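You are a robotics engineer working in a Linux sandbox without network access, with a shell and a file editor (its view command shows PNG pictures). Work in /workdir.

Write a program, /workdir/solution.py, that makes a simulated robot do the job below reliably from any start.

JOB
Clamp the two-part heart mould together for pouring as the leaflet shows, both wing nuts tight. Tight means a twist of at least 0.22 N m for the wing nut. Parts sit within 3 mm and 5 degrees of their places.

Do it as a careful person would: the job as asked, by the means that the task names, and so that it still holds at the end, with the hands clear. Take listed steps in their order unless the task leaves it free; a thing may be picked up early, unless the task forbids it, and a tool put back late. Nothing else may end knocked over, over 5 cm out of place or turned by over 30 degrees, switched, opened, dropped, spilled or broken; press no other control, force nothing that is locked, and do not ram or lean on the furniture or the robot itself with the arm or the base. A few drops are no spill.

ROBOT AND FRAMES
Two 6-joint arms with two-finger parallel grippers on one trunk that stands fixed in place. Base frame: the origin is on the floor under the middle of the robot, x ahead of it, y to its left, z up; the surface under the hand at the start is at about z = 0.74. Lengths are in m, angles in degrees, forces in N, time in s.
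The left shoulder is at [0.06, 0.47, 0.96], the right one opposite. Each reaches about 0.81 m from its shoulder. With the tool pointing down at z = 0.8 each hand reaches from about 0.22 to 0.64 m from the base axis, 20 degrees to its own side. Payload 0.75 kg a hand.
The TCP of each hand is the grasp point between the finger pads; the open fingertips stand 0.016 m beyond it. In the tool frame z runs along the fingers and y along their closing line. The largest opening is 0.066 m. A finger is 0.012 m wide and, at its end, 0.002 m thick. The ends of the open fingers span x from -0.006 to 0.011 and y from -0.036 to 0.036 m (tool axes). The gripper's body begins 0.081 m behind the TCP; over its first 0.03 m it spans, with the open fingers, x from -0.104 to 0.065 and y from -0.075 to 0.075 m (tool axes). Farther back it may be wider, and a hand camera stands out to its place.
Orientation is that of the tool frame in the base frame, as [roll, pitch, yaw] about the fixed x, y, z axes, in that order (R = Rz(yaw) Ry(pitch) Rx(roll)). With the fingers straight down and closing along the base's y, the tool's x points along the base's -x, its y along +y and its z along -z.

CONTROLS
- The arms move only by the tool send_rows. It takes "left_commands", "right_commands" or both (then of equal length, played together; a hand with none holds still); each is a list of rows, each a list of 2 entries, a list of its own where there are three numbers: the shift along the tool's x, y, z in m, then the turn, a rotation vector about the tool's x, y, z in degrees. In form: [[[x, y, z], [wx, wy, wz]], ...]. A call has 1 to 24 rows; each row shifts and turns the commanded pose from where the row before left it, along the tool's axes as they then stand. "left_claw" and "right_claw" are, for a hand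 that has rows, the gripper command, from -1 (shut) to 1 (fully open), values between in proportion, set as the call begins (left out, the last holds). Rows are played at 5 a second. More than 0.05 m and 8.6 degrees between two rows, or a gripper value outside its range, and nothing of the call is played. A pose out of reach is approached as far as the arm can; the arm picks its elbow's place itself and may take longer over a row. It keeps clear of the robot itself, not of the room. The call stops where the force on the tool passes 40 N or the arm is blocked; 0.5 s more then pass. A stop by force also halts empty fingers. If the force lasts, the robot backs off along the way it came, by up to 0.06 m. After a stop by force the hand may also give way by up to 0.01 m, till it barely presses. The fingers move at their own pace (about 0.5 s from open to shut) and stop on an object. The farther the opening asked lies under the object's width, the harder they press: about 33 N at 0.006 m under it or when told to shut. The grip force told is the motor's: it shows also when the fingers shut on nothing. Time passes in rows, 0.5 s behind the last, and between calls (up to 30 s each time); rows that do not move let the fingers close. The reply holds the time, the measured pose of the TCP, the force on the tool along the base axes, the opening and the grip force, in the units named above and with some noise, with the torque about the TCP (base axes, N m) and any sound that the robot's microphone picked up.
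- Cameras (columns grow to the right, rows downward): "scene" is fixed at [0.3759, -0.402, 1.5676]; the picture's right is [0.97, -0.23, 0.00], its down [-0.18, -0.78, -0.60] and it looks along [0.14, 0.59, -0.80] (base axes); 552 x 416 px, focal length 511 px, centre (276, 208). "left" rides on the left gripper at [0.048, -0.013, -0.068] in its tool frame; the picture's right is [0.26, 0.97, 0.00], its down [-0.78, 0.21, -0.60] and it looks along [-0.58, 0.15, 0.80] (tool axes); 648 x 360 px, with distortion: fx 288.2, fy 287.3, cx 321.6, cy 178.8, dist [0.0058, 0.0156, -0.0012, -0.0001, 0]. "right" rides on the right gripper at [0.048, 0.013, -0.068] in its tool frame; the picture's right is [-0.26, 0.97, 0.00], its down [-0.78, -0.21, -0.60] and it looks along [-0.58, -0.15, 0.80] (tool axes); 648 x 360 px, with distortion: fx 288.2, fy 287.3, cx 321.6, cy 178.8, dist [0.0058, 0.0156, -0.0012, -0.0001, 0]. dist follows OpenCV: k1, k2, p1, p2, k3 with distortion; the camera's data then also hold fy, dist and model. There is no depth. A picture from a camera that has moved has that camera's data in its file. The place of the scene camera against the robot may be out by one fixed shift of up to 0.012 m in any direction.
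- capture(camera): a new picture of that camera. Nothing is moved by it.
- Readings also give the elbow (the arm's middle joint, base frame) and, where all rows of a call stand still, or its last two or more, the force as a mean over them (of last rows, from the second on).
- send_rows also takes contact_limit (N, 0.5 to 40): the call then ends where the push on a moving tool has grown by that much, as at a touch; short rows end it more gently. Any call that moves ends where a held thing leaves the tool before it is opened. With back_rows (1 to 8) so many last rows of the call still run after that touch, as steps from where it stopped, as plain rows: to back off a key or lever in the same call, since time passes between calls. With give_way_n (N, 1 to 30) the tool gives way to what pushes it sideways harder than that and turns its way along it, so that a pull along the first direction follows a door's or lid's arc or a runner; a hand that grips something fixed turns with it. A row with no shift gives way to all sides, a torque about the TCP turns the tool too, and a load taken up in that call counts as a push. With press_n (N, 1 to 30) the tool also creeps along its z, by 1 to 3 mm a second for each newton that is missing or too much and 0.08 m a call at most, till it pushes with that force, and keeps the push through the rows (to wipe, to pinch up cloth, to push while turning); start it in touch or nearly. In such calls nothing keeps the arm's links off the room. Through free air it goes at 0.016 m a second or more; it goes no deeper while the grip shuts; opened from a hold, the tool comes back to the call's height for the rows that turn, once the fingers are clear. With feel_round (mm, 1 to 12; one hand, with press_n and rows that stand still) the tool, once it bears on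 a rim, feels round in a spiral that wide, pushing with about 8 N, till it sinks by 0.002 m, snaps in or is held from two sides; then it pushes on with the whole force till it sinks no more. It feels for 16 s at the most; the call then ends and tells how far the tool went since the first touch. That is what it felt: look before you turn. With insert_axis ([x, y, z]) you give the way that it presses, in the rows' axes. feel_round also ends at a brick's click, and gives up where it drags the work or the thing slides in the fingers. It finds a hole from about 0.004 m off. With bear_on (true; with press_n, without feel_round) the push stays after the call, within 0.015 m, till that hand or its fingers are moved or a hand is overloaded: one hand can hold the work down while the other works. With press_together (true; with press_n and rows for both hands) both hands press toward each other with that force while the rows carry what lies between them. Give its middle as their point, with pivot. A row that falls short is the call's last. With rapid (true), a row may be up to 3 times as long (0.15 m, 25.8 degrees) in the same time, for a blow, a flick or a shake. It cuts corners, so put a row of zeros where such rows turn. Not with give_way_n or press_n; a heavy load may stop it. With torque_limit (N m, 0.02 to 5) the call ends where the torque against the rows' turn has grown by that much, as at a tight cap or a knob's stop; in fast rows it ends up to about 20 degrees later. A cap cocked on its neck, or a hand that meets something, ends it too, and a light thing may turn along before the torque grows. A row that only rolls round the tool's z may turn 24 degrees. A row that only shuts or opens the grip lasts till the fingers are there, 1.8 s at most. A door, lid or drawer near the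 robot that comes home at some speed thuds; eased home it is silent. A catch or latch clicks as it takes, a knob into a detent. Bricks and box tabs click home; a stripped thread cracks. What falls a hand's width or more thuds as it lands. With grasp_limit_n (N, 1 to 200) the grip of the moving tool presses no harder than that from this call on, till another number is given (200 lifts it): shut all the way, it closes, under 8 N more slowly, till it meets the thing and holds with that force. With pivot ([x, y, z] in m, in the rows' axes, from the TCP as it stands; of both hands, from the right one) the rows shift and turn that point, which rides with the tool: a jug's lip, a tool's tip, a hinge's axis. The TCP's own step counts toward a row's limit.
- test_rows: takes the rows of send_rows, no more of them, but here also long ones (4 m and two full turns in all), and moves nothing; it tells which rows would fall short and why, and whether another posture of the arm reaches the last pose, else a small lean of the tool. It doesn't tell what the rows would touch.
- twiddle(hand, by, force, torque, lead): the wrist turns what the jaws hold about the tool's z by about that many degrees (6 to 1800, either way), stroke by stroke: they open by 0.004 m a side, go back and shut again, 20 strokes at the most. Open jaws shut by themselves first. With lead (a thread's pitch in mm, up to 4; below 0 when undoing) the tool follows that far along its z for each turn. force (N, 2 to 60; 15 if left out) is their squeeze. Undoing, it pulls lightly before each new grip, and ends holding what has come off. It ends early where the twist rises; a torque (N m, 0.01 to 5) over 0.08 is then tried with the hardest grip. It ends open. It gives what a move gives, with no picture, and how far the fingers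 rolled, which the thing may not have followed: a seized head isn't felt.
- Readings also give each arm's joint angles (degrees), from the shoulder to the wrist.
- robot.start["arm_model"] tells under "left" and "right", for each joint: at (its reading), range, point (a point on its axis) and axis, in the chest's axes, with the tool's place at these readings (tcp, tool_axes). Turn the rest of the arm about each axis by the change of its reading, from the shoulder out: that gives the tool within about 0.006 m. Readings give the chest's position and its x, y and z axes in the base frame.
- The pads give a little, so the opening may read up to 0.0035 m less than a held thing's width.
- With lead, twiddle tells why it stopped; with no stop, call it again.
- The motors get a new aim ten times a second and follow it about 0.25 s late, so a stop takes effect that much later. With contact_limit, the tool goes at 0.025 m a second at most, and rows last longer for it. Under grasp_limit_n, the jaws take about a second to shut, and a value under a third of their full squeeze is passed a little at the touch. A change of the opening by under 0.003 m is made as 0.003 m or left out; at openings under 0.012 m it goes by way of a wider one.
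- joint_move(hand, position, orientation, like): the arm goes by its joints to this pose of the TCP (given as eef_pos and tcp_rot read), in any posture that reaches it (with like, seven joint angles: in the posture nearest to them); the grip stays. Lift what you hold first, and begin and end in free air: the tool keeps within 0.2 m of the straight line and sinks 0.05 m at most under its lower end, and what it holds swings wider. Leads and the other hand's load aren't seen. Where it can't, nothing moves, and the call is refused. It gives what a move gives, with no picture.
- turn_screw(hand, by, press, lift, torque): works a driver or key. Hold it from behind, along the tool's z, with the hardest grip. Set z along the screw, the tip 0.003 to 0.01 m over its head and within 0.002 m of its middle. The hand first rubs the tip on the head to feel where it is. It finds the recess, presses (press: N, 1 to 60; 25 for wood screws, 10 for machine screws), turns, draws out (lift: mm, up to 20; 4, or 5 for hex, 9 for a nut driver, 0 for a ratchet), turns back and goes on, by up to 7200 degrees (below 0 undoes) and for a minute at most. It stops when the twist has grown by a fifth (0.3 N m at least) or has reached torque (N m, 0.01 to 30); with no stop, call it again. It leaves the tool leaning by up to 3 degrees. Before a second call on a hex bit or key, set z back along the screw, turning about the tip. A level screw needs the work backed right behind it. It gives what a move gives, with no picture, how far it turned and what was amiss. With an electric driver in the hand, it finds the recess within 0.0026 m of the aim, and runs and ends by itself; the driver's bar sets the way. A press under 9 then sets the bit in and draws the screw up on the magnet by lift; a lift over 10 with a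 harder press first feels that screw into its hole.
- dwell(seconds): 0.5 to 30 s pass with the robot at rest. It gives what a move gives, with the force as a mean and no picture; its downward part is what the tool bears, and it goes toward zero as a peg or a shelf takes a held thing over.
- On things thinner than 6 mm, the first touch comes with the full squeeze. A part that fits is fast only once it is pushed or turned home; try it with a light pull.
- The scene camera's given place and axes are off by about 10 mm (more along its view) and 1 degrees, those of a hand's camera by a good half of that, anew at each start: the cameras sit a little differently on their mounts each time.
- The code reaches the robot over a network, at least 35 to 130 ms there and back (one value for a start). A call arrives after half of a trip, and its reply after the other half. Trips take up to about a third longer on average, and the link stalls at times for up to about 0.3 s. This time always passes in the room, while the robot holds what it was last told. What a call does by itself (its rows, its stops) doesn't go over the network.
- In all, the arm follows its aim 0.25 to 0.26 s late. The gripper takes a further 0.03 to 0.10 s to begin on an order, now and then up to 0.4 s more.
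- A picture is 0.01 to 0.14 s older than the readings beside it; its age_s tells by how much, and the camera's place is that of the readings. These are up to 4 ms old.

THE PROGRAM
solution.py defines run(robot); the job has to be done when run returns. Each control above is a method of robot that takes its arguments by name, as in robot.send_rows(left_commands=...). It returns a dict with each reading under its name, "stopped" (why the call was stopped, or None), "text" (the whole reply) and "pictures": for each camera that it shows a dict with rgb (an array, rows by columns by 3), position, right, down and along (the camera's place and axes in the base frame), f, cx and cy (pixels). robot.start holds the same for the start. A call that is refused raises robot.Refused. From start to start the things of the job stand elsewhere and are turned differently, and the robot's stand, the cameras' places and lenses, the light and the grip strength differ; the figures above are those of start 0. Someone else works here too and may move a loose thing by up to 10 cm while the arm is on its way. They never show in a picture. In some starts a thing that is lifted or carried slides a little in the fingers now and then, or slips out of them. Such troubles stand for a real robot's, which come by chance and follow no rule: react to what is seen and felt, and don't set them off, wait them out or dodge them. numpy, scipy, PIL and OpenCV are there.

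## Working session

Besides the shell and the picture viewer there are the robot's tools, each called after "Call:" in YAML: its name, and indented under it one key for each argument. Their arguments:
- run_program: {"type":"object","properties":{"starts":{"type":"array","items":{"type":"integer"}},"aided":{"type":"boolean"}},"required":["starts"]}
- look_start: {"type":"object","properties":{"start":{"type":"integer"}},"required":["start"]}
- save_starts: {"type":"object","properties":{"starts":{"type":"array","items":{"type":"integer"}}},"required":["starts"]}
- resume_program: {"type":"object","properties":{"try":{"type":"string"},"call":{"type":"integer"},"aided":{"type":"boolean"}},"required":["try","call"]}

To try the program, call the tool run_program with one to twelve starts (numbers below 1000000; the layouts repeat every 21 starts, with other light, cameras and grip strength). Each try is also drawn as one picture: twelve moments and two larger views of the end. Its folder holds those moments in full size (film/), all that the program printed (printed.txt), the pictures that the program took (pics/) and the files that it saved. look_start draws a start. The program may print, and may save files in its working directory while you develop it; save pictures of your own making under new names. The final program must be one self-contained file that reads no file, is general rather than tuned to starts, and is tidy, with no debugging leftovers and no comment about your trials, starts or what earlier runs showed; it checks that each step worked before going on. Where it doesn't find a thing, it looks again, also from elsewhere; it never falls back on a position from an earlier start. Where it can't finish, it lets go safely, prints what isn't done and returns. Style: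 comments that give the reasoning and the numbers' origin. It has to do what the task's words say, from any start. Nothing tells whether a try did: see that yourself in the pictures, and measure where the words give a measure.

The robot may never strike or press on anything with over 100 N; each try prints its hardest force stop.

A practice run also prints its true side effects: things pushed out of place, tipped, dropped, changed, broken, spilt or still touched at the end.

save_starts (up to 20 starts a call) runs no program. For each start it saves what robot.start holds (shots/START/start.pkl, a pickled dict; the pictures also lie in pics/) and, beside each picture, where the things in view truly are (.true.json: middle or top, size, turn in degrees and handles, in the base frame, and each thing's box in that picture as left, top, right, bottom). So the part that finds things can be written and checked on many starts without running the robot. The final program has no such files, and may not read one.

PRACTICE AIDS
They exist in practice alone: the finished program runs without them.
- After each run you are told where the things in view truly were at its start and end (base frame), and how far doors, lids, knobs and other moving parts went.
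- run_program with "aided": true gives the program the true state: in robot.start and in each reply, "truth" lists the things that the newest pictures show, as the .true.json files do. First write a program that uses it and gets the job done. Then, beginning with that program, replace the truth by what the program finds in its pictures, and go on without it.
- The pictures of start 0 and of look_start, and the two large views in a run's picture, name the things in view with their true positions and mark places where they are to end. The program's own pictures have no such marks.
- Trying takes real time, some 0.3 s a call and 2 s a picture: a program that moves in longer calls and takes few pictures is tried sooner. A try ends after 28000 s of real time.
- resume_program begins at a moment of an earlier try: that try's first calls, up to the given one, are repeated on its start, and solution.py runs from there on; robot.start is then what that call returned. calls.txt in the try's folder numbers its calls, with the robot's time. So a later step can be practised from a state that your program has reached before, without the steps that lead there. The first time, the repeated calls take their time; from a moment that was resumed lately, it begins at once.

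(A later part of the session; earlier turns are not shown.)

```bash
cd /workdir/dev; cat src/g_job.py
```

```text
# ---------------------------------------------------------------- the job

ASTRIDE, CLEAR = 0.022, 0.052  # openings that pass round a nut's hub, and round its wings
IDLE = 43  # degrees that the fingers turn, from astride the wings, until their edges meet them
# The last joint trails its command by 7 degrees for each N m, which measures a twist better than the torque reading.
SNUG, TIGHT = 1.5, 3.0  # about 0.2 and 0.4 N m
# How often a part is lowered onto its seat, the fewest and most wriggles each time, and how high it may then read (mm):
# a seated part reads up to 3 mm high while the arm presses on it. Bar and funnel can stick a little short, too little
# to feel. But long wriggling wedges the funnel in, swings a pin round in the fingers, and lets a half drag the mould along.
FITTING = dict(pink=(7, 0, 4, 4.1), blue=(7, 0, 5, 4.2), bar=(4, 6, 14, 4.2), funnel=(4, 3, 5, 4.2), pin=(1, 0, 2, 3.3), nut=(4, 0, 14, 3.3))
# The leaflet's order: (what is done, the part, how far it is turned if it's a nut). The first nut waits just
# over the bar and both are made snug before either is tightened, so that the bar stays level.
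STEPS = [("lay the pink half in the fence", "pink", {}), ("set the first pin", "pin 1", {}), ("set the second pin", "pin 2", {}),
         ("lay the blue half on", "blue", {}), ("lay the bar on", "bar", {}),
         ("run the first nut down", "nut 1", dict(gap=0.6 * MM)), ("run the second nut down", "nut 2", dict(lag=SNUG)),
         ("tighten the first nut", "nut 1", dict(lag=TIGHT)), ("tighten the second nut", "nut 2", dict(lag=TIGHT)),
         ("set the funnel in", "funnel", {})]
DEAR = 30  # a route that costs more has the arm at the ends of its range
SIDE = dict(left=1, right=-1)
# x, y, z, yaw and pitch of the left hand for pictures of its half of the table. The right hand mirrors them.
SURVEY = [(0.26, 0.27, 1.0, -60, -10), (0.46, 0.26, 1.0, -60, -10), (0.36, 0.14, 1.0, 15, -10)]


class Unfinished(Exception):
    """The job can't be finished."""


class Job:
    def __init__(self, robot):
        self.world = World({h: shoulder_of(robot.start, h) for h in HANDS}, {h: mount_of(robot.start, h) for h in HANDS})
        self.arms = {hand: Arm(robot, self.world, hand) for hand in HANDS}
        self.parked, self.todo, self.route, self.surveyed = set(), list(STEPS), None, False

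    # ------------------------------------------------------------ looking

    def park(self, hand):
        if hand not in self.parked:
            self.arms[hand].travel(pointing_down(0.27, 0.43 * SIDE[hand], 1.02, 0))
            self.parked.add(hand)

    def use(self, hand):
        """One hand works at a time, while the other waits out of its way."""
        self.park(HANDS[hand == "left"])
        self.parked.discard(hand)
        return self.arms[hand]

    def viewpoint(self, place, distance, hands=HANDS, turned=0):
        """A hand and its pose for a picture of a place. `turned` picks another side to look from."""
        world, options = self.world, []
        relief, (yaw, slant) = Relief(world), rad(grid(np.arange(0, 360, 15), np.arange(18, 56, 9))).T
        for hand in hands:
            cameras = shift(*place) @ turn(2, yaw) @ turn(0, np.pi + slant) @ shift(z=-distance)
            tools = cameras @ inv(world.pose[hand + " camera"])
            cost = strain(world, hand, tools) + (lean(tools) / 40) ** 2 + ((deg(slant) - 25) / 20) ** 2
            cost += 2 * (turned > 0) * np.cos(yaw - 2.1 * turned) + 5 * (world.held(hand) is not None)
            cost[relief.gap_in_passing(tools, WIDEST, np.zeros((0, 3))) < 0.02] = np.inf
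            options.append((cost.min(), hand, tools[cost.argmin()]))
        cost, hand, tool = min(options, key=lambda option: option[0])
        return (hand, tool) if np.isfinite(cost) else None

    def look_from(self, hand, tool, survey=False):
        arm = self.use(hand)
        arm.travel(tool)
        if not self.world.held(hand):
            arm.grip(WIDEST)
        return arm.look(survey)

    def survey(self, needed):
        """Look the table over until these things are found: where one was last, from high up, then from close by.

        The first survey finds all parts and takes all the high views, to map what else stands about.
        """
        world = self.world

        def missing():
            return [name for name in (needed if self.surveyed else THINGS[:-1]) if not world.knows(name)]

        if self.surveyed and not missing():
            return
        views = [self.viewpoint([*T[:2, 3], TABLE + 0.02], 0.26) for name, T in world.last.items() if name not in world.pose]
        views += [(hand, pointing_down(x, y * SIDE[hand], z, yaw * SIDE[hand], pitch))
                  for hand in HANDS[::-1] for x, y, z, yaw, pitch in SURVEY]
        closer = (self.viewpoint([x, y, TABLE], 0.24, turned=turned)
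                  for turned in (0, 1) for y in (-0.1, -0.28, 0.08, 0.26, -0.42, 0.42) for x in (0.62, 0.46, 0.3))
        for k, view in enumerate(itertools.chain(views, closer)):
            if k == len(views) + 18:
                world.doubted.clear()
            if not missing() and (self.surveyed or k >= len(views)):
                break
            if view:
                with contextlib.suppress(Refusal):
                    self.look_from(*view, survey=True)
            if k == len(views) - 1:
                world.chart()
        world.chart()
        if missing():
            raise Unfinished("can't find " + ", ".join(missing()))
        self.surveyed = True

    def confirm(self, name):
        """Look at a thing from up to three sides. Where none shows it, it counts as lost."""
        place = apply(self.world.where(name), shape_of(name).middle[None])[0]
        for turned in range(3):
            view = self.viewpoint(place, 0.15 + shape_of(name).radius, turned=turned)
            if view and name in self.look_from(*view):
                return
            if not self.world.knows(name):
                break
        self.world.doubt(name)
        raise Trouble(f"{name} is not where it was")

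    # ------------------------------------------------------------ picking and placing

    def place_of(self, name):
        host = SEATS[name].host
        if not self.world.knows(host):
            raise Trouble(f"{host} is not where it was")
        return self.world.where(host) @ SEATS[name].pose

    def placed(self, name):
        """Within 2.5 mm and 3 degrees of its place, which leaves a margin to the 3 mm and 5 degrees allowed.

        The blue half has less, since at 2.2 mm it makes the pins lean by 5 degrees.
        """
        if not self.world.knows(name) or self.world.parent[name] != SEATS[name].host:
            return False
        off = inv(SEATS[name].pose) @ self.world.pose[name]
        askew = off[2, 2] if kind_of(name) in ROUND + ("nut",) else min(off[2, 2], abs(off[0, 0]))
        if name in NUTS:  # the thread will right a loose nut, and holds one that is lower
            return off[2, 3] < -0.002 or np.linalg.norm(off[:2, 3]) < 0.002 and off[2, 3] < 0.0025 and askew > np.cos(rad(9))
        near = np.linalg.norm(off[:2, 3]) < (0.0017 if name == "blue" else 0.0025)
        return near and -0.0035 < off[2, 3] < 0.0015 and askew > np.cos(rad(3))

    def approach(self, arm, route):
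        """Bring the hand to 30 mm from its grasp, with two looks on the way. Gives the grasp's pose by those."""
        name = route.name
        planned = goal = route.pose() @ route.grasp
        arm.grip(route.opening)
        for back in (0.075, 0.03):
            arm.travel(goal @ shift(z=-back))
            if name not in arm.look():
                self.world.shunned.append((arm.hand, arm.q))
                raise Trouble(f"{name} does not show")
            goal = route.pose() @ route.grasp
            if np.linalg.norm(difference(goal, planned) * [1, 1, 1, 0.08, 0.08, 0.08]) > 0.018:
                raise Trouble(f"{name} has moved")
        return goal

    def drag(self, arm, route):
        goal = self.approach(arm, route)
        arm.advance(raised(goal, 0.007), PADS, DOWN, 0.012, 0.003)
        arm.align(goal, PADS, DOWN, 0.0015)
        arm.advance(raised(goal, -0.005), PADS, DOWN, 0.004, nudges=0)
        start = raised(goal, arm.miss(goal, PADS)[2] - 0.003)  # the soft joints turn these 3 mm into some 3 N
        for share in np.linspace(0.2, 1, 5):
            arm.goto(arm.joints(shift(*route.pull * share) @ start))
            note("  drag", arm.miss(shift(*route.pull * share) @ goal, PADS)[:3] / MM, arm.reply[arm.hand + "_contact_force"])  #D
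        arm.withdraw(-DOWN, [0.008, 0.04])
        self.world.put(route.name, None, route.end, 4 * SHOVED)
        arm.grip(WIDEST)
        arm.look()
        self.confirm(route.name)

    def take(self, arm, route):
        world, name = self.world, route.name
        world.pose[name] = world.pose[name] @ inv(route.pose()) @ route.best_turn(route.pose(), route.grasp)[0]
        goal = self.approach(arm, route)
        if name in NUTS:  # a wing that has rolled down onto the table is only caught by fingertips that touch the table too
            goal = raised(goal, -0.005 * abs(world.where(name)[2, 0]))
        way, small = goal[:3, 2], route.kind in ("pin", "nut", "funnel")
        arm.advance(goal @ shift(z=-0.016), PADS, way, 0.02, 0.003)
        arm.align(goal, PADS, way, 0.0012 if small else 0.002)
        arm.advance(goal, PADS, way, 0.006)
        arm.align(goal, PADS, way, 0.0009 if small else 0.002)
        arm.grip(0)
        low, high = route.grip.width
        note("width", arm.width)  #D
        route.origin = world.where(name)
        if low < arm.width < high:
            world.clamp(name, arm.hand)
        elif route.rough and 0.008 < arm.width < WIDEST - 0.001:
            world.attach(name, arm.hand)
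            world.loosen(name, ASKEW)
        else:
            world.loosen(name, SHOVED)
            world.shunned.append((arm.hand, arm.q))
            self.let_go(arm, route.opening)
            raise Trouble(f"missed {name}")
        route.width = arm.width
        arm.withdraw(-DOWN, [0.003, 0.016, 0.04] if route.kind == "pin" else [0.004, 0.035])

    def let_go(self, arm, opening):
        arm.grip(opening)
        arm.withdraw(-arm.tool[:3, 2], [0.004, 0.025, 0.06])

    def inspect(self, arm, route):
        """A picture tells how the part sits in the fingers now, and where its place is."""
        shifted = abs(arm.width - route.width) > 0.0025
        if shifted:
            route.width, route.rough = arm.width, True
            self.world.loosen(route.name, 4 * ASKEW)
        arm.look()
        if shifted:
            raise Trouble(f"{route.name} has shifted in the fingers")

    def set_down(self, arm, route, pose, rest):
        """Leave a part on the table, for a better grip or for the other hand."""
        world, name = self.world, route.name
        arm.travel(raised(pose @ inv(world.pose[name]), 0.035))
        self.inspect(arm, route)
        goal, point = pose @ inv(world.pose[name]), world.pose[name][:3, 3]
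        arm.advance(raised(goal, 0.008), point, DOWN, 0.015, 0.003)
        arm.advance(goal, point, DOWN, 0.004, 0.001 if name in NUTS else 0.0005, nudges=name not in NUTS)  # a push would flip a nut out
        world.put(name, None, shift(*np.r_[arm.miss(goal, point)[:2], 0]) @ rest, SHOVED / 4)
        self.let_go(arm, route.opening)
        if name not in arm.look() and world.knows(name):  # it has come to rest in another way
            world.forget(name)

    def target(self, name, turned, aside=(0, 0)):
        """The tool's pose that seats a held part, turned in a way that fits, and the part's place in the tool's frame."""
        held = self.world.pose[name]
        return shift(*aside) @ self.place_of(name) @ turned @ inv(held), held[:3, 3]

    def lower(self, arm, route, turned, aside):
        """One try at a seat. Gives how high over it the two ends of the part have stayed."""
        world, name, seat = self.world, route.name, SEATS[route.name]
        goal, point = self.target(name, turned, aside)
        arm.advance(raised(goal, seat.entry + 0.009), point, DOWN, 0.02, 0.003)
        self.inspect(arm, route)
        goal, point = self.target(name, turned, aside)
        arm.advance(raised(goal, seat.entry + (0.004 if seat.length else 0.003)), point, DOWN, 0.004, 0.0015)
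        arm.align(goal, point, DOWN, 0.0007, seat.length)
        left = arm.settle(goal, point, seat.length, min(0.65 * seat.entry, 0.0033), *FITTING[route.kind][1:3])
        if name in NUTS and abs(arm.width - route.width) > 0.0025:  # its stud has twisted it round, and holds it now
            return np.zeros(2)
        if seat.length:
            world.loosen("base", DRAGGED)
        # A long part that lands on one end turns in the fingers, so the tool's height alone may deceive.
        self.inspect(arm, route)
        ends = apply(inv(self.place_of(name)) @ world.where(name), np.outer([-1, 1], [seat.length, 0, 0]))[:, 2]
        note("left", round(left / MM, 1), "proud", round(ends.max() / MM, 1), round(ends.min() / MM, 1))  #D
        return ends

    def centre(self, arm, route, turned):
        """Ease the blue half or the funnel up and centre it, before it is let go.

        The pins lean by 6 degrees rather than centre that half, and the funnel takes it along.
        The funnel is lifted less, as its shoulder would come to rest on the bar from 3 mm on.
        """
        length, (lift, near) = SEATS[route.name].length, dict(blue=(2, 0.8), funnel=(0.7, 1.2))[route.name]
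        height = arm.miss(*self.target(route.name, turned))[2] + lift * MM
        for _ in range(4):
            goal, point = self.target(route.name, turned)
            note("  centre", arm.miss(goal, point) / [MM, MM, MM, *rad([1, 1, 1])])  #D
            if np.linalg.norm(across(DOWN, length) @ arm.miss(goal, point)) < near * MM:
                break
            arm.steer(raised(goal, height), point)
            arm.align(goal, point, DOWN, 0.0005, length)
            self.inspect(arm, route)

    def insert(self, arm, route, pose):
        world, name, seat = self.world, route.name, SEATS[route.name]
        turned, (attempts, *_, highest) = inv(route.goals[0]) @ pose, FITTING[route.kind]
        # The funnel has to pass the bar's hole and then the blue half's, which may lie 2 mm apart.
        aside = middle = (world.where("blue") - world.where("bar"))[:2, 3] / 3 if name == "funnel" else np.zeros(2)
        over = max(seat.entry, STUD_TOP * MM + TABLE - pose[2, 3] if seat.length else 0)
        arm.travel(raised(self.target(name, turned, aside)[0], over + 0.025))
        self.inspect(arm, route)
        for attempt in range(attempts):
            ends = self.lower(arm, route, turned, aside)
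            if ends.max() < highest * MM:
                break
            arm.withdraw(-DOWN, [0.003, seat.entry + 0.016 - arm.miss(*self.target(name, turned))[2]])
            if name not in NUTS:  # a large part hides its place, so it is tried all round, on a widening spiral
                aside = middle + turn(2, 2.4 * attempt + route.tries)[:2, 0] * (1.2 + 0.2 * attempt if seat.length else 1) * MM
            if name == "pink" and np.ptp(ends) > 0.003:  # its high end has landed on the fence
                aside = aside + 0.0015 * np.sign(ends[0] - ends[1]) * world.where(name)[:2, 0]
        else:
            if name in PINS:
                world.loosen(name, SWUNG / 4)
            route.tries += seat.length > 0  # a slab is set down, to have a look at its place
            raise Trouble(f"{name} does not go in")
        if name in ("blue", "funnel"):
            self.centre(arm, route, turned)
        # Counting a nut's turns tells its height better than pictures do, so they aren't let change it.
        unsure = spread([seat.play, seat.play, dict(bar=1.5, funnel=2, nut=0).get(route.kind, 0.2)], [0.4, 0.4, 12 if name in NUTS else 0.5])
        world.put(name, seat.host, seat.pose @ turned if name in NUTS else seat.pose, unsure)
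        self.let_go(arm, route.opening)
        if name not in arm.look() or route.kind in ROUND or not self.placed(name):  # a round part's height only shows from a second side
            self.confirm(name)
        note("placed?", name, self.placed(name), untwist(inv(seat.pose) @ world.pose[name]) / [MM, MM, MM, *rad([1, 1, 1])])  #D

    def plan(self, name):
        """A route for a part. Where no grasp gets at it, a neighbour is put aside, or else the part is dragged."""
        world = self.world
        route, outline = Route(world, name, self.place_of(name)), apply(world.where(name), bulk(kind_of(name)))
        for other in SEATS if np.isinf(route.cost) else ():
            if other != name and world.knows(other) and world.parent[other] is None:
                apart = np.linalg.norm((apply(world.where(other), bulk(kind_of(other)))[:, None] - outline)[..., :2], axis=2).min()
                if apart < 0.022 and (aside := Route(world, other, world.where(other))).cost < DEAR:
                    return aside
        if route.cost > DEAR and (route.kind in HOOKS or world.parent[name] is None):
            route.plan_drag()
        return route

    def pick(self, name):
        self.route = route = self.plan(name)
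        name = self.world.watched = route.name
        note("route", name, route.hand, round(route.cost, 1), route.rough, (route.grasp[:3, 3] / MM).round(), lean(route.grasp).round())  #D
        if not np.isfinite(route.cost):
            self.world.doubt(name)
            raise Trouble(f"{name} is out of reach")
        arm = self.use(route.hand)
        if name not in PINS + NUTS and route.direct:
            # A large part in the hand hides its place, so the empty hand looks at it first, from the posture it will have there.
            arm.travel(raised(route.best_turn(route.goals, route.grasp)[0] @ route.grasp, 0.085))
            arm.look()
        if route.pull is None:
            self.take(arm, route)
            self.inspect(arm, route)
        else:
            self.drag(arm, route)

    def carrying(self):
        return self.route is not None and self.world.held(self.route.hand) is not None

    def put(self, aside=False):
        """Take the part in the hand to its seat, or a step on the way there. After two failures it gets a new grip."""
        route, arm = self.route, self.use(self.route.hand)
        self.world.watched = route.name
        if route.tries and self.world.knows(SEATS[route.name].host):
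            route.lead_to(self.place_of(route.name))
        route.tries += 1
        pose, rest = route.destination(aside or route.tries > 2)
        note("destination", pose[:3, 3].round(3), rest is None)  #D
        if rest is None:
            self.insert(arm, route, pose)
        else:
            self.set_down(arm, route, pose, rest)

    # ------------------------------------------------------------ turning the nuts

    def station(self, name):
        """The hand that turns a nut, and its pose on the base for a seated nut, with the last joint at zero.

        That joint's axis runs through the middle of the wings, and the fingertips stay 7 mm over
        the bar, or more where the hand has to lean for the reach.
        """
        world, options = self.world, []
        side, slant = rad(grid(np.arange(0, 360, 15), np.arange(0, 21, 2))).T
        tools = self.place_of(name) @ shift(z=10 * MM) @ turn(2, side) @ turn(1, np.pi - slant) @ shift(z=-(6 + 12 * np.sin(slant)) * MM)
        for hand in HANDS:
            unrolled = tools @ turn(2, -world.joints_for(hand, tools)[0][:, 5])
            cost = strain(world, hand, unrolled) + (deg(slant) / 8) ** 2 + 0.5 * (hand in self.parked)
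            options.append((cost.min(), hand, inv(world.where("base")) @ unrolled[cost.argmin()]))
        cost, hand, station = min(options, key=lambda option: option[0])
        note("station", name, hand, round(cost, 1), lean(station).round())  #D
        if not np.isfinite(cost):
            raise Unfinished(f"{name} can't be reached on its stud")
        return hand, station

    def screw(self, name, gap=-np.inf, lag=SNUG):
        """Run a nut down until it is `gap` over the bar or resists with that `lag` of the last joint.

        The fingers don't grip it, as the hand can't keep to its axis: astride the hub, they push
        the wings round with their edges, half a turn at a stroke.
        """
        world, (hand, station) = self.world, self.station(name)
        arm, mould = self.use(hand), world.where("base")[:2, 3]

        def astride(least=-165):
            """The nut's height over the bar, and the last joint's angle and the hand's pose astride its wings."""
            height, wings = world.pose[name][2, 3] - BAR_TOP, (inv(station) @ world.pose[name])[:2, 0]
            start = (deg(np.arctan2(wings[1], wings[0])) - least) % 180 + least
            return height, start, world.where("base") @ raised(station, 0.7 * height) @ turn(2, rad(start))

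        def look():
            shown = name in arm.look()
            if not self.placed(name) or np.linalg.norm(world.where("base")[:2, 3] - mould) > 0.012:
                raise Trouble(f"{name} has moved")
            return shown

        arm.grip(CLEAR)
        arm.travel(astride()[2] @ shift(z=-0.04))
        if not look():
            raise Trouble(f"{name} does not show")
        goal = astride()[2]
        arm.advance(goal, np.zeros(3), goal[:3, 2], 0.012, 0.002)
        # While the hand rolls, the other joints creep to the middle of their friction bands. The trim learns where that is.
        trim, rolled, unseen = rad([0, 0.12, 0.1, 0, 0, 0]), False, 0
        for _ in range(40):
            q = arm.joints(astride()[2])
            if not rolled:
                arm.goto(q)
            command = q + arm.band(q)[0] + trim
            arm.aim(command)
            trim[:5] = np.clip(trim + 0.3 * rolled * (q - arm.q), -rad(0.6), rad(0.6))[:5]
            unseen = 0 if look() else unseen + 1
            height, start, goal = astride(deg(arm.q[5]) - 90)
            miss = arm.miss(goal, np.zeros(3))
            astray = max(np.linalg.norm(miss[:3]) / 0.003, np.linalg.norm(miss[3:]) / rad(20))
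            note("stroke", round(start), "gap", round(height / MM, 2), miss[:3] / MM, round(astray, 1), unseen)  #D
            if unseen > 3 or astray > 2 and not rolled:
                raise Trouble(f"the fingers aren't astride {name}")
            if astray > 1 and rolled:
                rolled = False
                continue
            way = min((height - gap) / PITCH * 360, 180, 165 - IDLE - start)
            if way < 40:
                break
            resists, rolled = self.stroke(arm, command, start + IDLE, start + IDLE + way, lag, height < 0.0015), True
            turned = max(deg(arm.q[5]) - start - IDLE, 0)
            world.pose[name] = raised(world.pose[name], -min(PITCH * turned / 360, height + 0.3 * MM)) @ turn(2, -rad(turned))
            world.loosen(name, SPUN / 16)
            if not np.allclose(arm.command[:5], command[:5]) or resists:  # a stop has cleared the command
                arm.aim(np.r_[command[:5], arm.q[5] - rad(10)])
            if resists and height < 0.003:
                world.loosen("base", 4 * DRAGGED)
                break
            if resists:
                raise Trouble(f"{name} binds on its way down")
            arm.grip(CLEAR)
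        else:
            raise Trouble(f"{name} does not go down")
        self.let_go(arm, CLEAR)

    def stroke(self, arm, command, touch, end, lag, slowly):
        """One push of the wings, between two angles of the last joint. Gives whether they came to resist with that lag."""
        # A stop acts 0.25 s late and the twist grows by 0.014 N m a degree, so a nut near its seat is turned slowly.
        ends = [touch - 15, *np.arange(touch + 85, end, 100), end] if slowly else [end]
        for k, angle in enumerate(ends):
            ran = arm.roll(angle - deg(arm.command[5]), ASTRIDE, 5 if k else 23, torque_limit=0.2)
            note("  rolled", ran, deg(arm.q[5]).round(1), deg(arm.command[5] - arm.q[5]).round(1), arm.width, arm.reply[arm.hand + "_ft_torque"])  #D
            if not ran:
                break
        if ran or "left the tool" in arm.reply["stopped"]:  # that stop comes from a wing sliding off a finger
            return False
        angle, trails = deg(arm.q[5]), [0]
        for _ in range(50):
            if angle > 164 or np.less(trails, 1.1).sum() > 4:
                break
            if arm.aim(np.r_[command[:5], rad(angle + 5)]):
                angle += 5
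                trails.append(angle - deg(arm.q[5]))
                note("  step", round(angle), round(trails[-1], 1), arm.width, arm.reply[arm.hand + "_ft_torque"])  #D
            # The nut sticks and slips, so the last two steps count together.
            if np.mean(trails[-2:]) > lag or trails[-1] > 1.5 * lag:
                return True
        return False

    # ------------------------------------------------------------ the steps

    def due(self, name):
        """The part to work on for a step: an earlier one that has come out, if nothing covers it yet."""
        top = max([seat.layer for other, seat in SEATS.items() if self.world.parent.get(other) == seat.host], default=0)
        return next(other for other, seat in SEATS.items() if other == name or seat.layer >= top and not self.placed(other))

    def recover(self, name):
        """Get the working hand clear, and find out where the part and the mould are now."""
        for hand in set(HANDS) - self.parked:
            arm = self.arms[hand]
            if self.world.held(hand):
                arm.withdraw(-DOWN, [0.004, 0.03])
            else:  # the fingers may still pinch what has slipped out of them
                self.let_go(arm, max(arm.width, 0.024))
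        if self.world.on_stud(name):  # the count of its turns may be out
            self.world.loosen(name, spread([0, 0, 1.5], 0))
        for thing in (name, self.world.stack()[-1]):
            if self.world.knows(thing) and not self.carrying():
                self.confirm(thing)

    def step(self, name, **turning):
        """Fit a part, and turn it if it's a nut. After any trouble, look again and go on from what shows."""
        part, shaken = name, False
        for _ in range(18):
            try:
                if shaken:
                    self.recover(part)
                self.survey(["base"])
                part = self.world.watched = self.due(name)
                self.survey([SEATS[part].host, part])
                if self.placed(part) and not self.carrying():
                    return turning and self.screw(name, **turning)
                if not self.carrying():
                    self.pick(part)
                if self.carrying():
                    self.put(aside=self.route.name != part)
                shaken = False
            except Trouble as trouble:
                note("TROUBLE", trouble)  #D
                shaken = True
        raise Unfinished(f"{name} can't be fitted")

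    def assemble(self):
        while self.todo:
            label, name, turning = self.todo[0]
            checkpoint(self, label)  #D
            self.step(name, **turning)
            del self.todo[0]

    def leave(self):
        """Set down what a hand still holds, and take both hands clear of the work."""
        for attempt in range(6):
            try:
                if self.carrying() and attempt < 3:
                    self.put(aside=True)
                elif self.carrying():  # no free spot is within reach, so it goes straight down onto what is there
                    arm, name = self.arms[self.route.hand], self.route.name
                    arm.advance(raised(arm.tool, TABLE - arm.tool[2, 3]), PADS, DOWN, 0.004, nudges=0)
                    self.world.forget(name)
                    self.let_go(arm, WIDEST)
                for hand in HANDS:
                    self.park(hand)
                return
            except Trouble as trouble:
                print(f"While clearing the hands: {trouble}.")


def run(robot):
    job = Job(robot)
    try:
        job.assemble()
        print("The mould is clamped, both nuts are tight and the funnel is in.")
    except Unfinished as reason:
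        print(f"Stopped: {reason}. Not done: {', '.join(label for label, *_ in job.todo)}.")
    finally:
        job.leave()
```

```bash
cd /workdir/dev; cat src/f_arm.py
```

```text
# ---------------------------------------------------------------- moving an arm

class Trouble(Exception):
    """A step did not work out. The job looks again and tries it anew."""


class Refusal(Trouble):
    """The robot would not make a move."""


DOWN = np.array([0, 0, -1.0])


def tool_reading(reply, hand):
    return frame(reply[hand + "_eef_pos"], Rotation.from_euler("xyz", reply[hand + "_tcp_rot"], degrees=True).as_matrix())


def shoulder_of(start, hand):
    return shift(*np.round(np.add(start["arm_model"][hand]["point"][1], start["chest position"]), 3))


def mount_of(start, hand):
    data = start["pictures"][hand]
    axes = Rotation.from_matrix(np.c_[data["right"], data["down"], data["along"]]).as_matrix()
    return inv(tool_reading(start, hand)) @ frame(data["position"], axes)


def across(way, length):
    """Weights for the errors that count on a line of approach. A turn about it counts at a lever of `length`."""
    weights = np.zeros((6, 6))
    weights[:3, :3], weights[3:, 3:] = np.eye(3) - np.outer(way, way), length * np.outer(way, way) + 0.005 * np.eye(3)
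    return weights


class Arm:
    """Drives one arm by its joints, with the sag and the friction of each joint allowed for."""

    def __init__(self, robot, world, hand):
        self.robot, self.world, self.hand = robot, world, hand
        self.shoulder = shoulder_of(robot.start, hand)
        self.mirror = np.array([-1, 1, 1, -1, 1, -1] if hand == "left" else [1] * 6)  # how the readings count each joint
        self.read(robot.start)
        self.command = self.q

    @property
    def q(self):
        return self.world.q[self.hand]

    @property
    def tool(self):
        return self.world.where(self.hand)

    @property
    def width(self):
        return self.world.opening[self.hand]

    def band(self, q):
        return friction_band(q, 0.2 * (self.world.held(self.hand) in SOFT))

    def read(self, reply):
        """The pose readings are finer than those of the joints, so the joint angles are taken from them."""
        q = inverse(inv(self.shoulder) @ tool_reading(reply, self.hand))[0]
        if reply[self.hand + "_joint angles"][5] < 0:
            q = q * [1, 1, 1, 1, -1, 1] - np.pi * np.sign(q) * [0, 0, 0, 1, 0, 1]
        self.world.moved(self.hand, q)
        self.reply, self.world.opening[self.hand] = reply, reply[self.hand + "_grip_width"]

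    def call(self, control, **arguments):
        """Gives whether the call ran to its end."""
        try:
            self.read(getattr(self.robot, control)(**arguments))
        except self.robot.Refused as refusal:
            note("REFUSED", refusal, deg(self.q), arguments)  #D
            raise Refusal(f"{control} was refused: {refusal}") from refusal
        stopped, held = self.reply["stopped"], self.world.held(self.hand)
        if stopped:
            note("STOP", stopped)  #D
            self.command = self.q
        if held and self.width < 0.002:
            self.world.forget(held)
            raise Trouble(f"{held} slipped out")
        if stopped and (held or "passed its limit" in stopped):
            raise Trouble(stopped)
        return not stopped

    def aim(self, command, parts=2):
        """A long move that the robot refuses may still be possible in parts."""
        T, like = self.shoulder @ forward(command), np.insert(deg(command) * self.mirror, 2, 0)
        before, self.command = self.command, command
        try:
            return self.call("joint_move", hand=self.hand, position=T[:3, 3].tolist(), like=like.tolist(),
                             orientation=Rotation.from_matrix(T[:3, :3]).as_euler("xyz", degrees=True).tolist())
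        except Refusal:
            self.command = before
            if parts == 0:
                self.world.shunned += [(self.hand, command)] * 3
                raise
            self.aim((before + command) / 2, parts - 1)
            return self.aim(command, parts - 1)

    def roll(self, angle, opening, pace=23, **limits):
        """Set the fingers, then turn the last joint alone by so many degrees, `pace` of them in a row."""
        count = min(int(np.ceil(abs(angle) / pace)), 21)
        rows = [[[0, 0, 0], [0, 0, 0]]] * 3 + [[[0, 0, 0], [0, 0, angle / max(count, 1)]]] * count
        self.command = self.command + rad([0, 0, 0, 0, 0, angle])
        claw = float(np.clip(2 * opening / WIDEST - 1, -1, 1))
        return self.call("send_rows", **{self.hand + "_commands": rows, self.hand + "_claw": claw}, **limits)

    def grip(self, opening):
        if abs(self.width - opening) > 0.002:
            self.roll(0, opening)

    def look(self, survey=False):
        """Gives the names of the things that a new picture shows."""
        self.call("dwell", seconds=0.5)  # the soft joints settle only after a move has returned
        return self.world.see(self.hand, self.robot.capture(camera=self.hand)["pictures"][self.hand], survey)

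    def goto(self, q):
        """A joint that is to move is sent to the edge of its friction band, the others keep their strain."""
        middle, half = self.band(q)
        way, strained = q - self.q, np.clip(self.command - self.q - middle, -half, half)
        return self.aim(q + middle + np.where(np.abs(way) > rad(0.04), np.sign(way) * half, strained))

    def joints(self, tool):
        """Joint angles for a pose in free air, drawn toward the shoulder and kept within the joints' ranges."""
        toward = np.r_[self.shoulder[:2, 3] - tool[:2, 3], 0]
        q, reach = self.world.joints_for(self.hand, shift(*np.outer(toward / np.linalg.norm(toward), np.arange(0, 0.2, 0.002))) @ tool)
        q = q[np.argmax((reach < 0.599) & (q[:, 1] < rad(68.5)))]
        return np.clip(q, rad([-170, -100, 5, -170, 3, -171]), rad([170, 68.5, 172, 170, 123, 171]))

    def travel(self, goal):
        """Go to a pose by the lowest way that clears everything, since a slip from low down does no harm."""
        relief, name = Relief(self.world), self.world.held(self.hand)
        load = apply(self.world.pose[name], bulk(kind_of(name))) if name else np.zeros((0, 3))
        ways, start, end = [], self.q, self.joints(goal)
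        for up, down in sorted(itertools.product([0, 0.03, 0.06, 0.1, 0.15, 0.22], repeat=2), key=sum):
            way = [start] + [self.joints(raised(T, dz)) for T, dz in ((self.tool, up), (goal, down)) if dz] + [end]
            legs = [relief.gap_in_passing(self.world.tool_at(self.hand, np.linspace(a, b, 25)), self.width, load)
                    for a, b in zip(way, way[1:])]
            gap = legs[1 if up else 0].min()
            if not up and not down and np.abs(end - start).max() < rad(12):  # a short step needs no more room than its ends have
                gap += max(0, 0.015 - min(legs[0][0], legs[0][-1]))
            ways.append((min(gap, 0.012), way))
            if gap >= 0.012:
                break
        gap, way = max(ways, key=lambda w: w[0])
        note("travel", len(way) - 1, round(gap, 3))  #D
        for q in way[1:]:
            self.goto(q)

    def withdraw(self, way, distances):
        """Move along a straight line. A short first step takes up the joints' slack, which would bend the line."""
        start = self.tool
        for distance in distances:
            self.goto(self.joints(shift(*way * distance) @ start))

    def miss(self, goal, point, q=None):
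        """Shift of a point of the tool from where the goal has it, and the tool's turn from the goal's."""
        return difference(self.world.tool_at(self.hand, self.q if q is None else q) @ shift(*point), goal @ shift(*point))

    def solve(self, goal, point, joints, weights):
        """The joint angles that come nearest to the goal when only some joints move."""
        q = self.q.copy()
        for _ in range(3):
            error = weights @ self.miss(goal, point, q)
            J = np.array([weights @ self.miss(goal, point, q + 1e-5 * np.eye(6)[j]) - error for j in joints]).T / 1e-5
            q[joints] -= np.linalg.lstsq(J, error, rcond=None)[0]
        return q

    def steer(self, goal, point):
        """The waist sticks and slips by a millimetre, so the wrist makes up for its small errors."""
        q = self.joints(goal)
        if abs(q[0] - self.q[0]) < rad(0.22) and np.abs(q - self.q).max() < rad(5):
            q = np.clip(self.solve(goal, point, [1, 2, 3, 4, 5], np.diag([1, 1, 1, 0.02, 0.02, 0.02])), q - rad(3), q + rad(3))
        self.goto(q)

    def align(self, goal, point, way, tolerance, length=0.0):
        """Bring a point of the tool onto its line of approach. The wrist's joints have the finest steps."""
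        weights = across(way, length)
        trace = []  #D
        for _ in range(6):
            miss = self.miss(goal, point)
            error = np.linalg.norm(weights @ miss)
            trace.append(round(error / MM, 1))  #D
            if error < tolerance:
                break
            if error > 0.003 or np.linalg.norm(miss[3:]) > rad(2):
                self.steer(shift(*way * (miss[:3] @ way)) @ goal, point)
            else:
                self.aim(self.command + self.solve(goal, point, [3, 4, 5], weights) - self.q)
        note("  align", trace)  #D

    def advance(self, goal, point, way, step, within=0.001, nudges=1):
        """Close in on a pose along a line, in measured steps. Gives the distance left where something stops the tool.

        Sent far beyond an obstacle, the soft wrist would give way sideways. So a stalled arm is only
        nudged down, by about 2 N.
        """
        stalls, left = 0, -self.miss(goal, point)[:3] @ way
        trace = []  #D
        while left > within and stalls <= nudges:
            if stalls:
                self.aim(self.command + rad([0, 0.22, 0.12, 0, 0, 0]))
            else:
                self.steer(shift(*way * min(step - left, 0)) @ goal, point)
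            before, left = left, -self.miss(goal, point)[:3] @ way
            stalls = stalls + 1 if before - left < 0.0006 else 0
            trace.append(tuple((self.miss(goal, point)[:3] / MM).round(1).tolist()))  #D
        note("  advance", trace)  #D
        return left

    def settle(self, goal, point, length, within, least, most):
        """Lower a part until it bears. Where that is on a rim, the wrist drags it to and fro until it drops in."""
        def sink(aside):
            return self.advance(shift(*aside, -0.0035) @ goal, point, DOWN, 0.003, nudges=0) - 0.0035

        lowest = left = sink([0, 0])
        drag, k = 0.001, 0
        while k < least or left > within and k < most:
            k += 1
            # Steps by the golden angle cross the middle each time, and cover a disc of 2 mm radius evenly.
            aside, start = 0.00055 * np.sqrt(k) * np.array([np.cos(2.4 * k), np.sin(2.4 * k)]), self.miss(goal, point)[:2]
            way, spin = aside - start, 0.001 * np.sin(1.5 * k) / length if length else 0
            pulled = np.r_[aside + drag * way / np.linalg.norm(way), 0, 0, 0, spin]
            q = self.solve(nudged(goal @ shift(*point), pulled) @ shift(*-point), point, [3, 4, 5], across(DOWN, length))
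            middle, half = self.band(q)
            self.aim(np.r_[self.command[:3] + rad([0, 0.015, 0]), (q + middle + np.sign(q - self.q) * half)[3:]])
            miss, before = self.miss(goal, point), left
            # The wrist yields about 1 mm to a newton, so it has to aim beyond the spot by as much as the rim drags.
            left, drag = miss[2], np.clip(drag + 0.6 * (aside - miss[:2]) @ way / np.linalg.norm(way), 0, 0.0035)
            note("  feel", aside / MM, miss[:3] / MM, round(drag / MM, 1))  #D
            if before - left > 0.001:
                left = sink(miss[:2])
            if length and left < lowest - 0.001:  # a slab that has begun to enter is worth some more
                lowest, most = left, max(most, k + 3)
        if k:  # take the wrist's strain off the part
            self.aim(np.r_[self.command[:3], (self.q + self.band(self.q)[0])[3:]])
        return left
```

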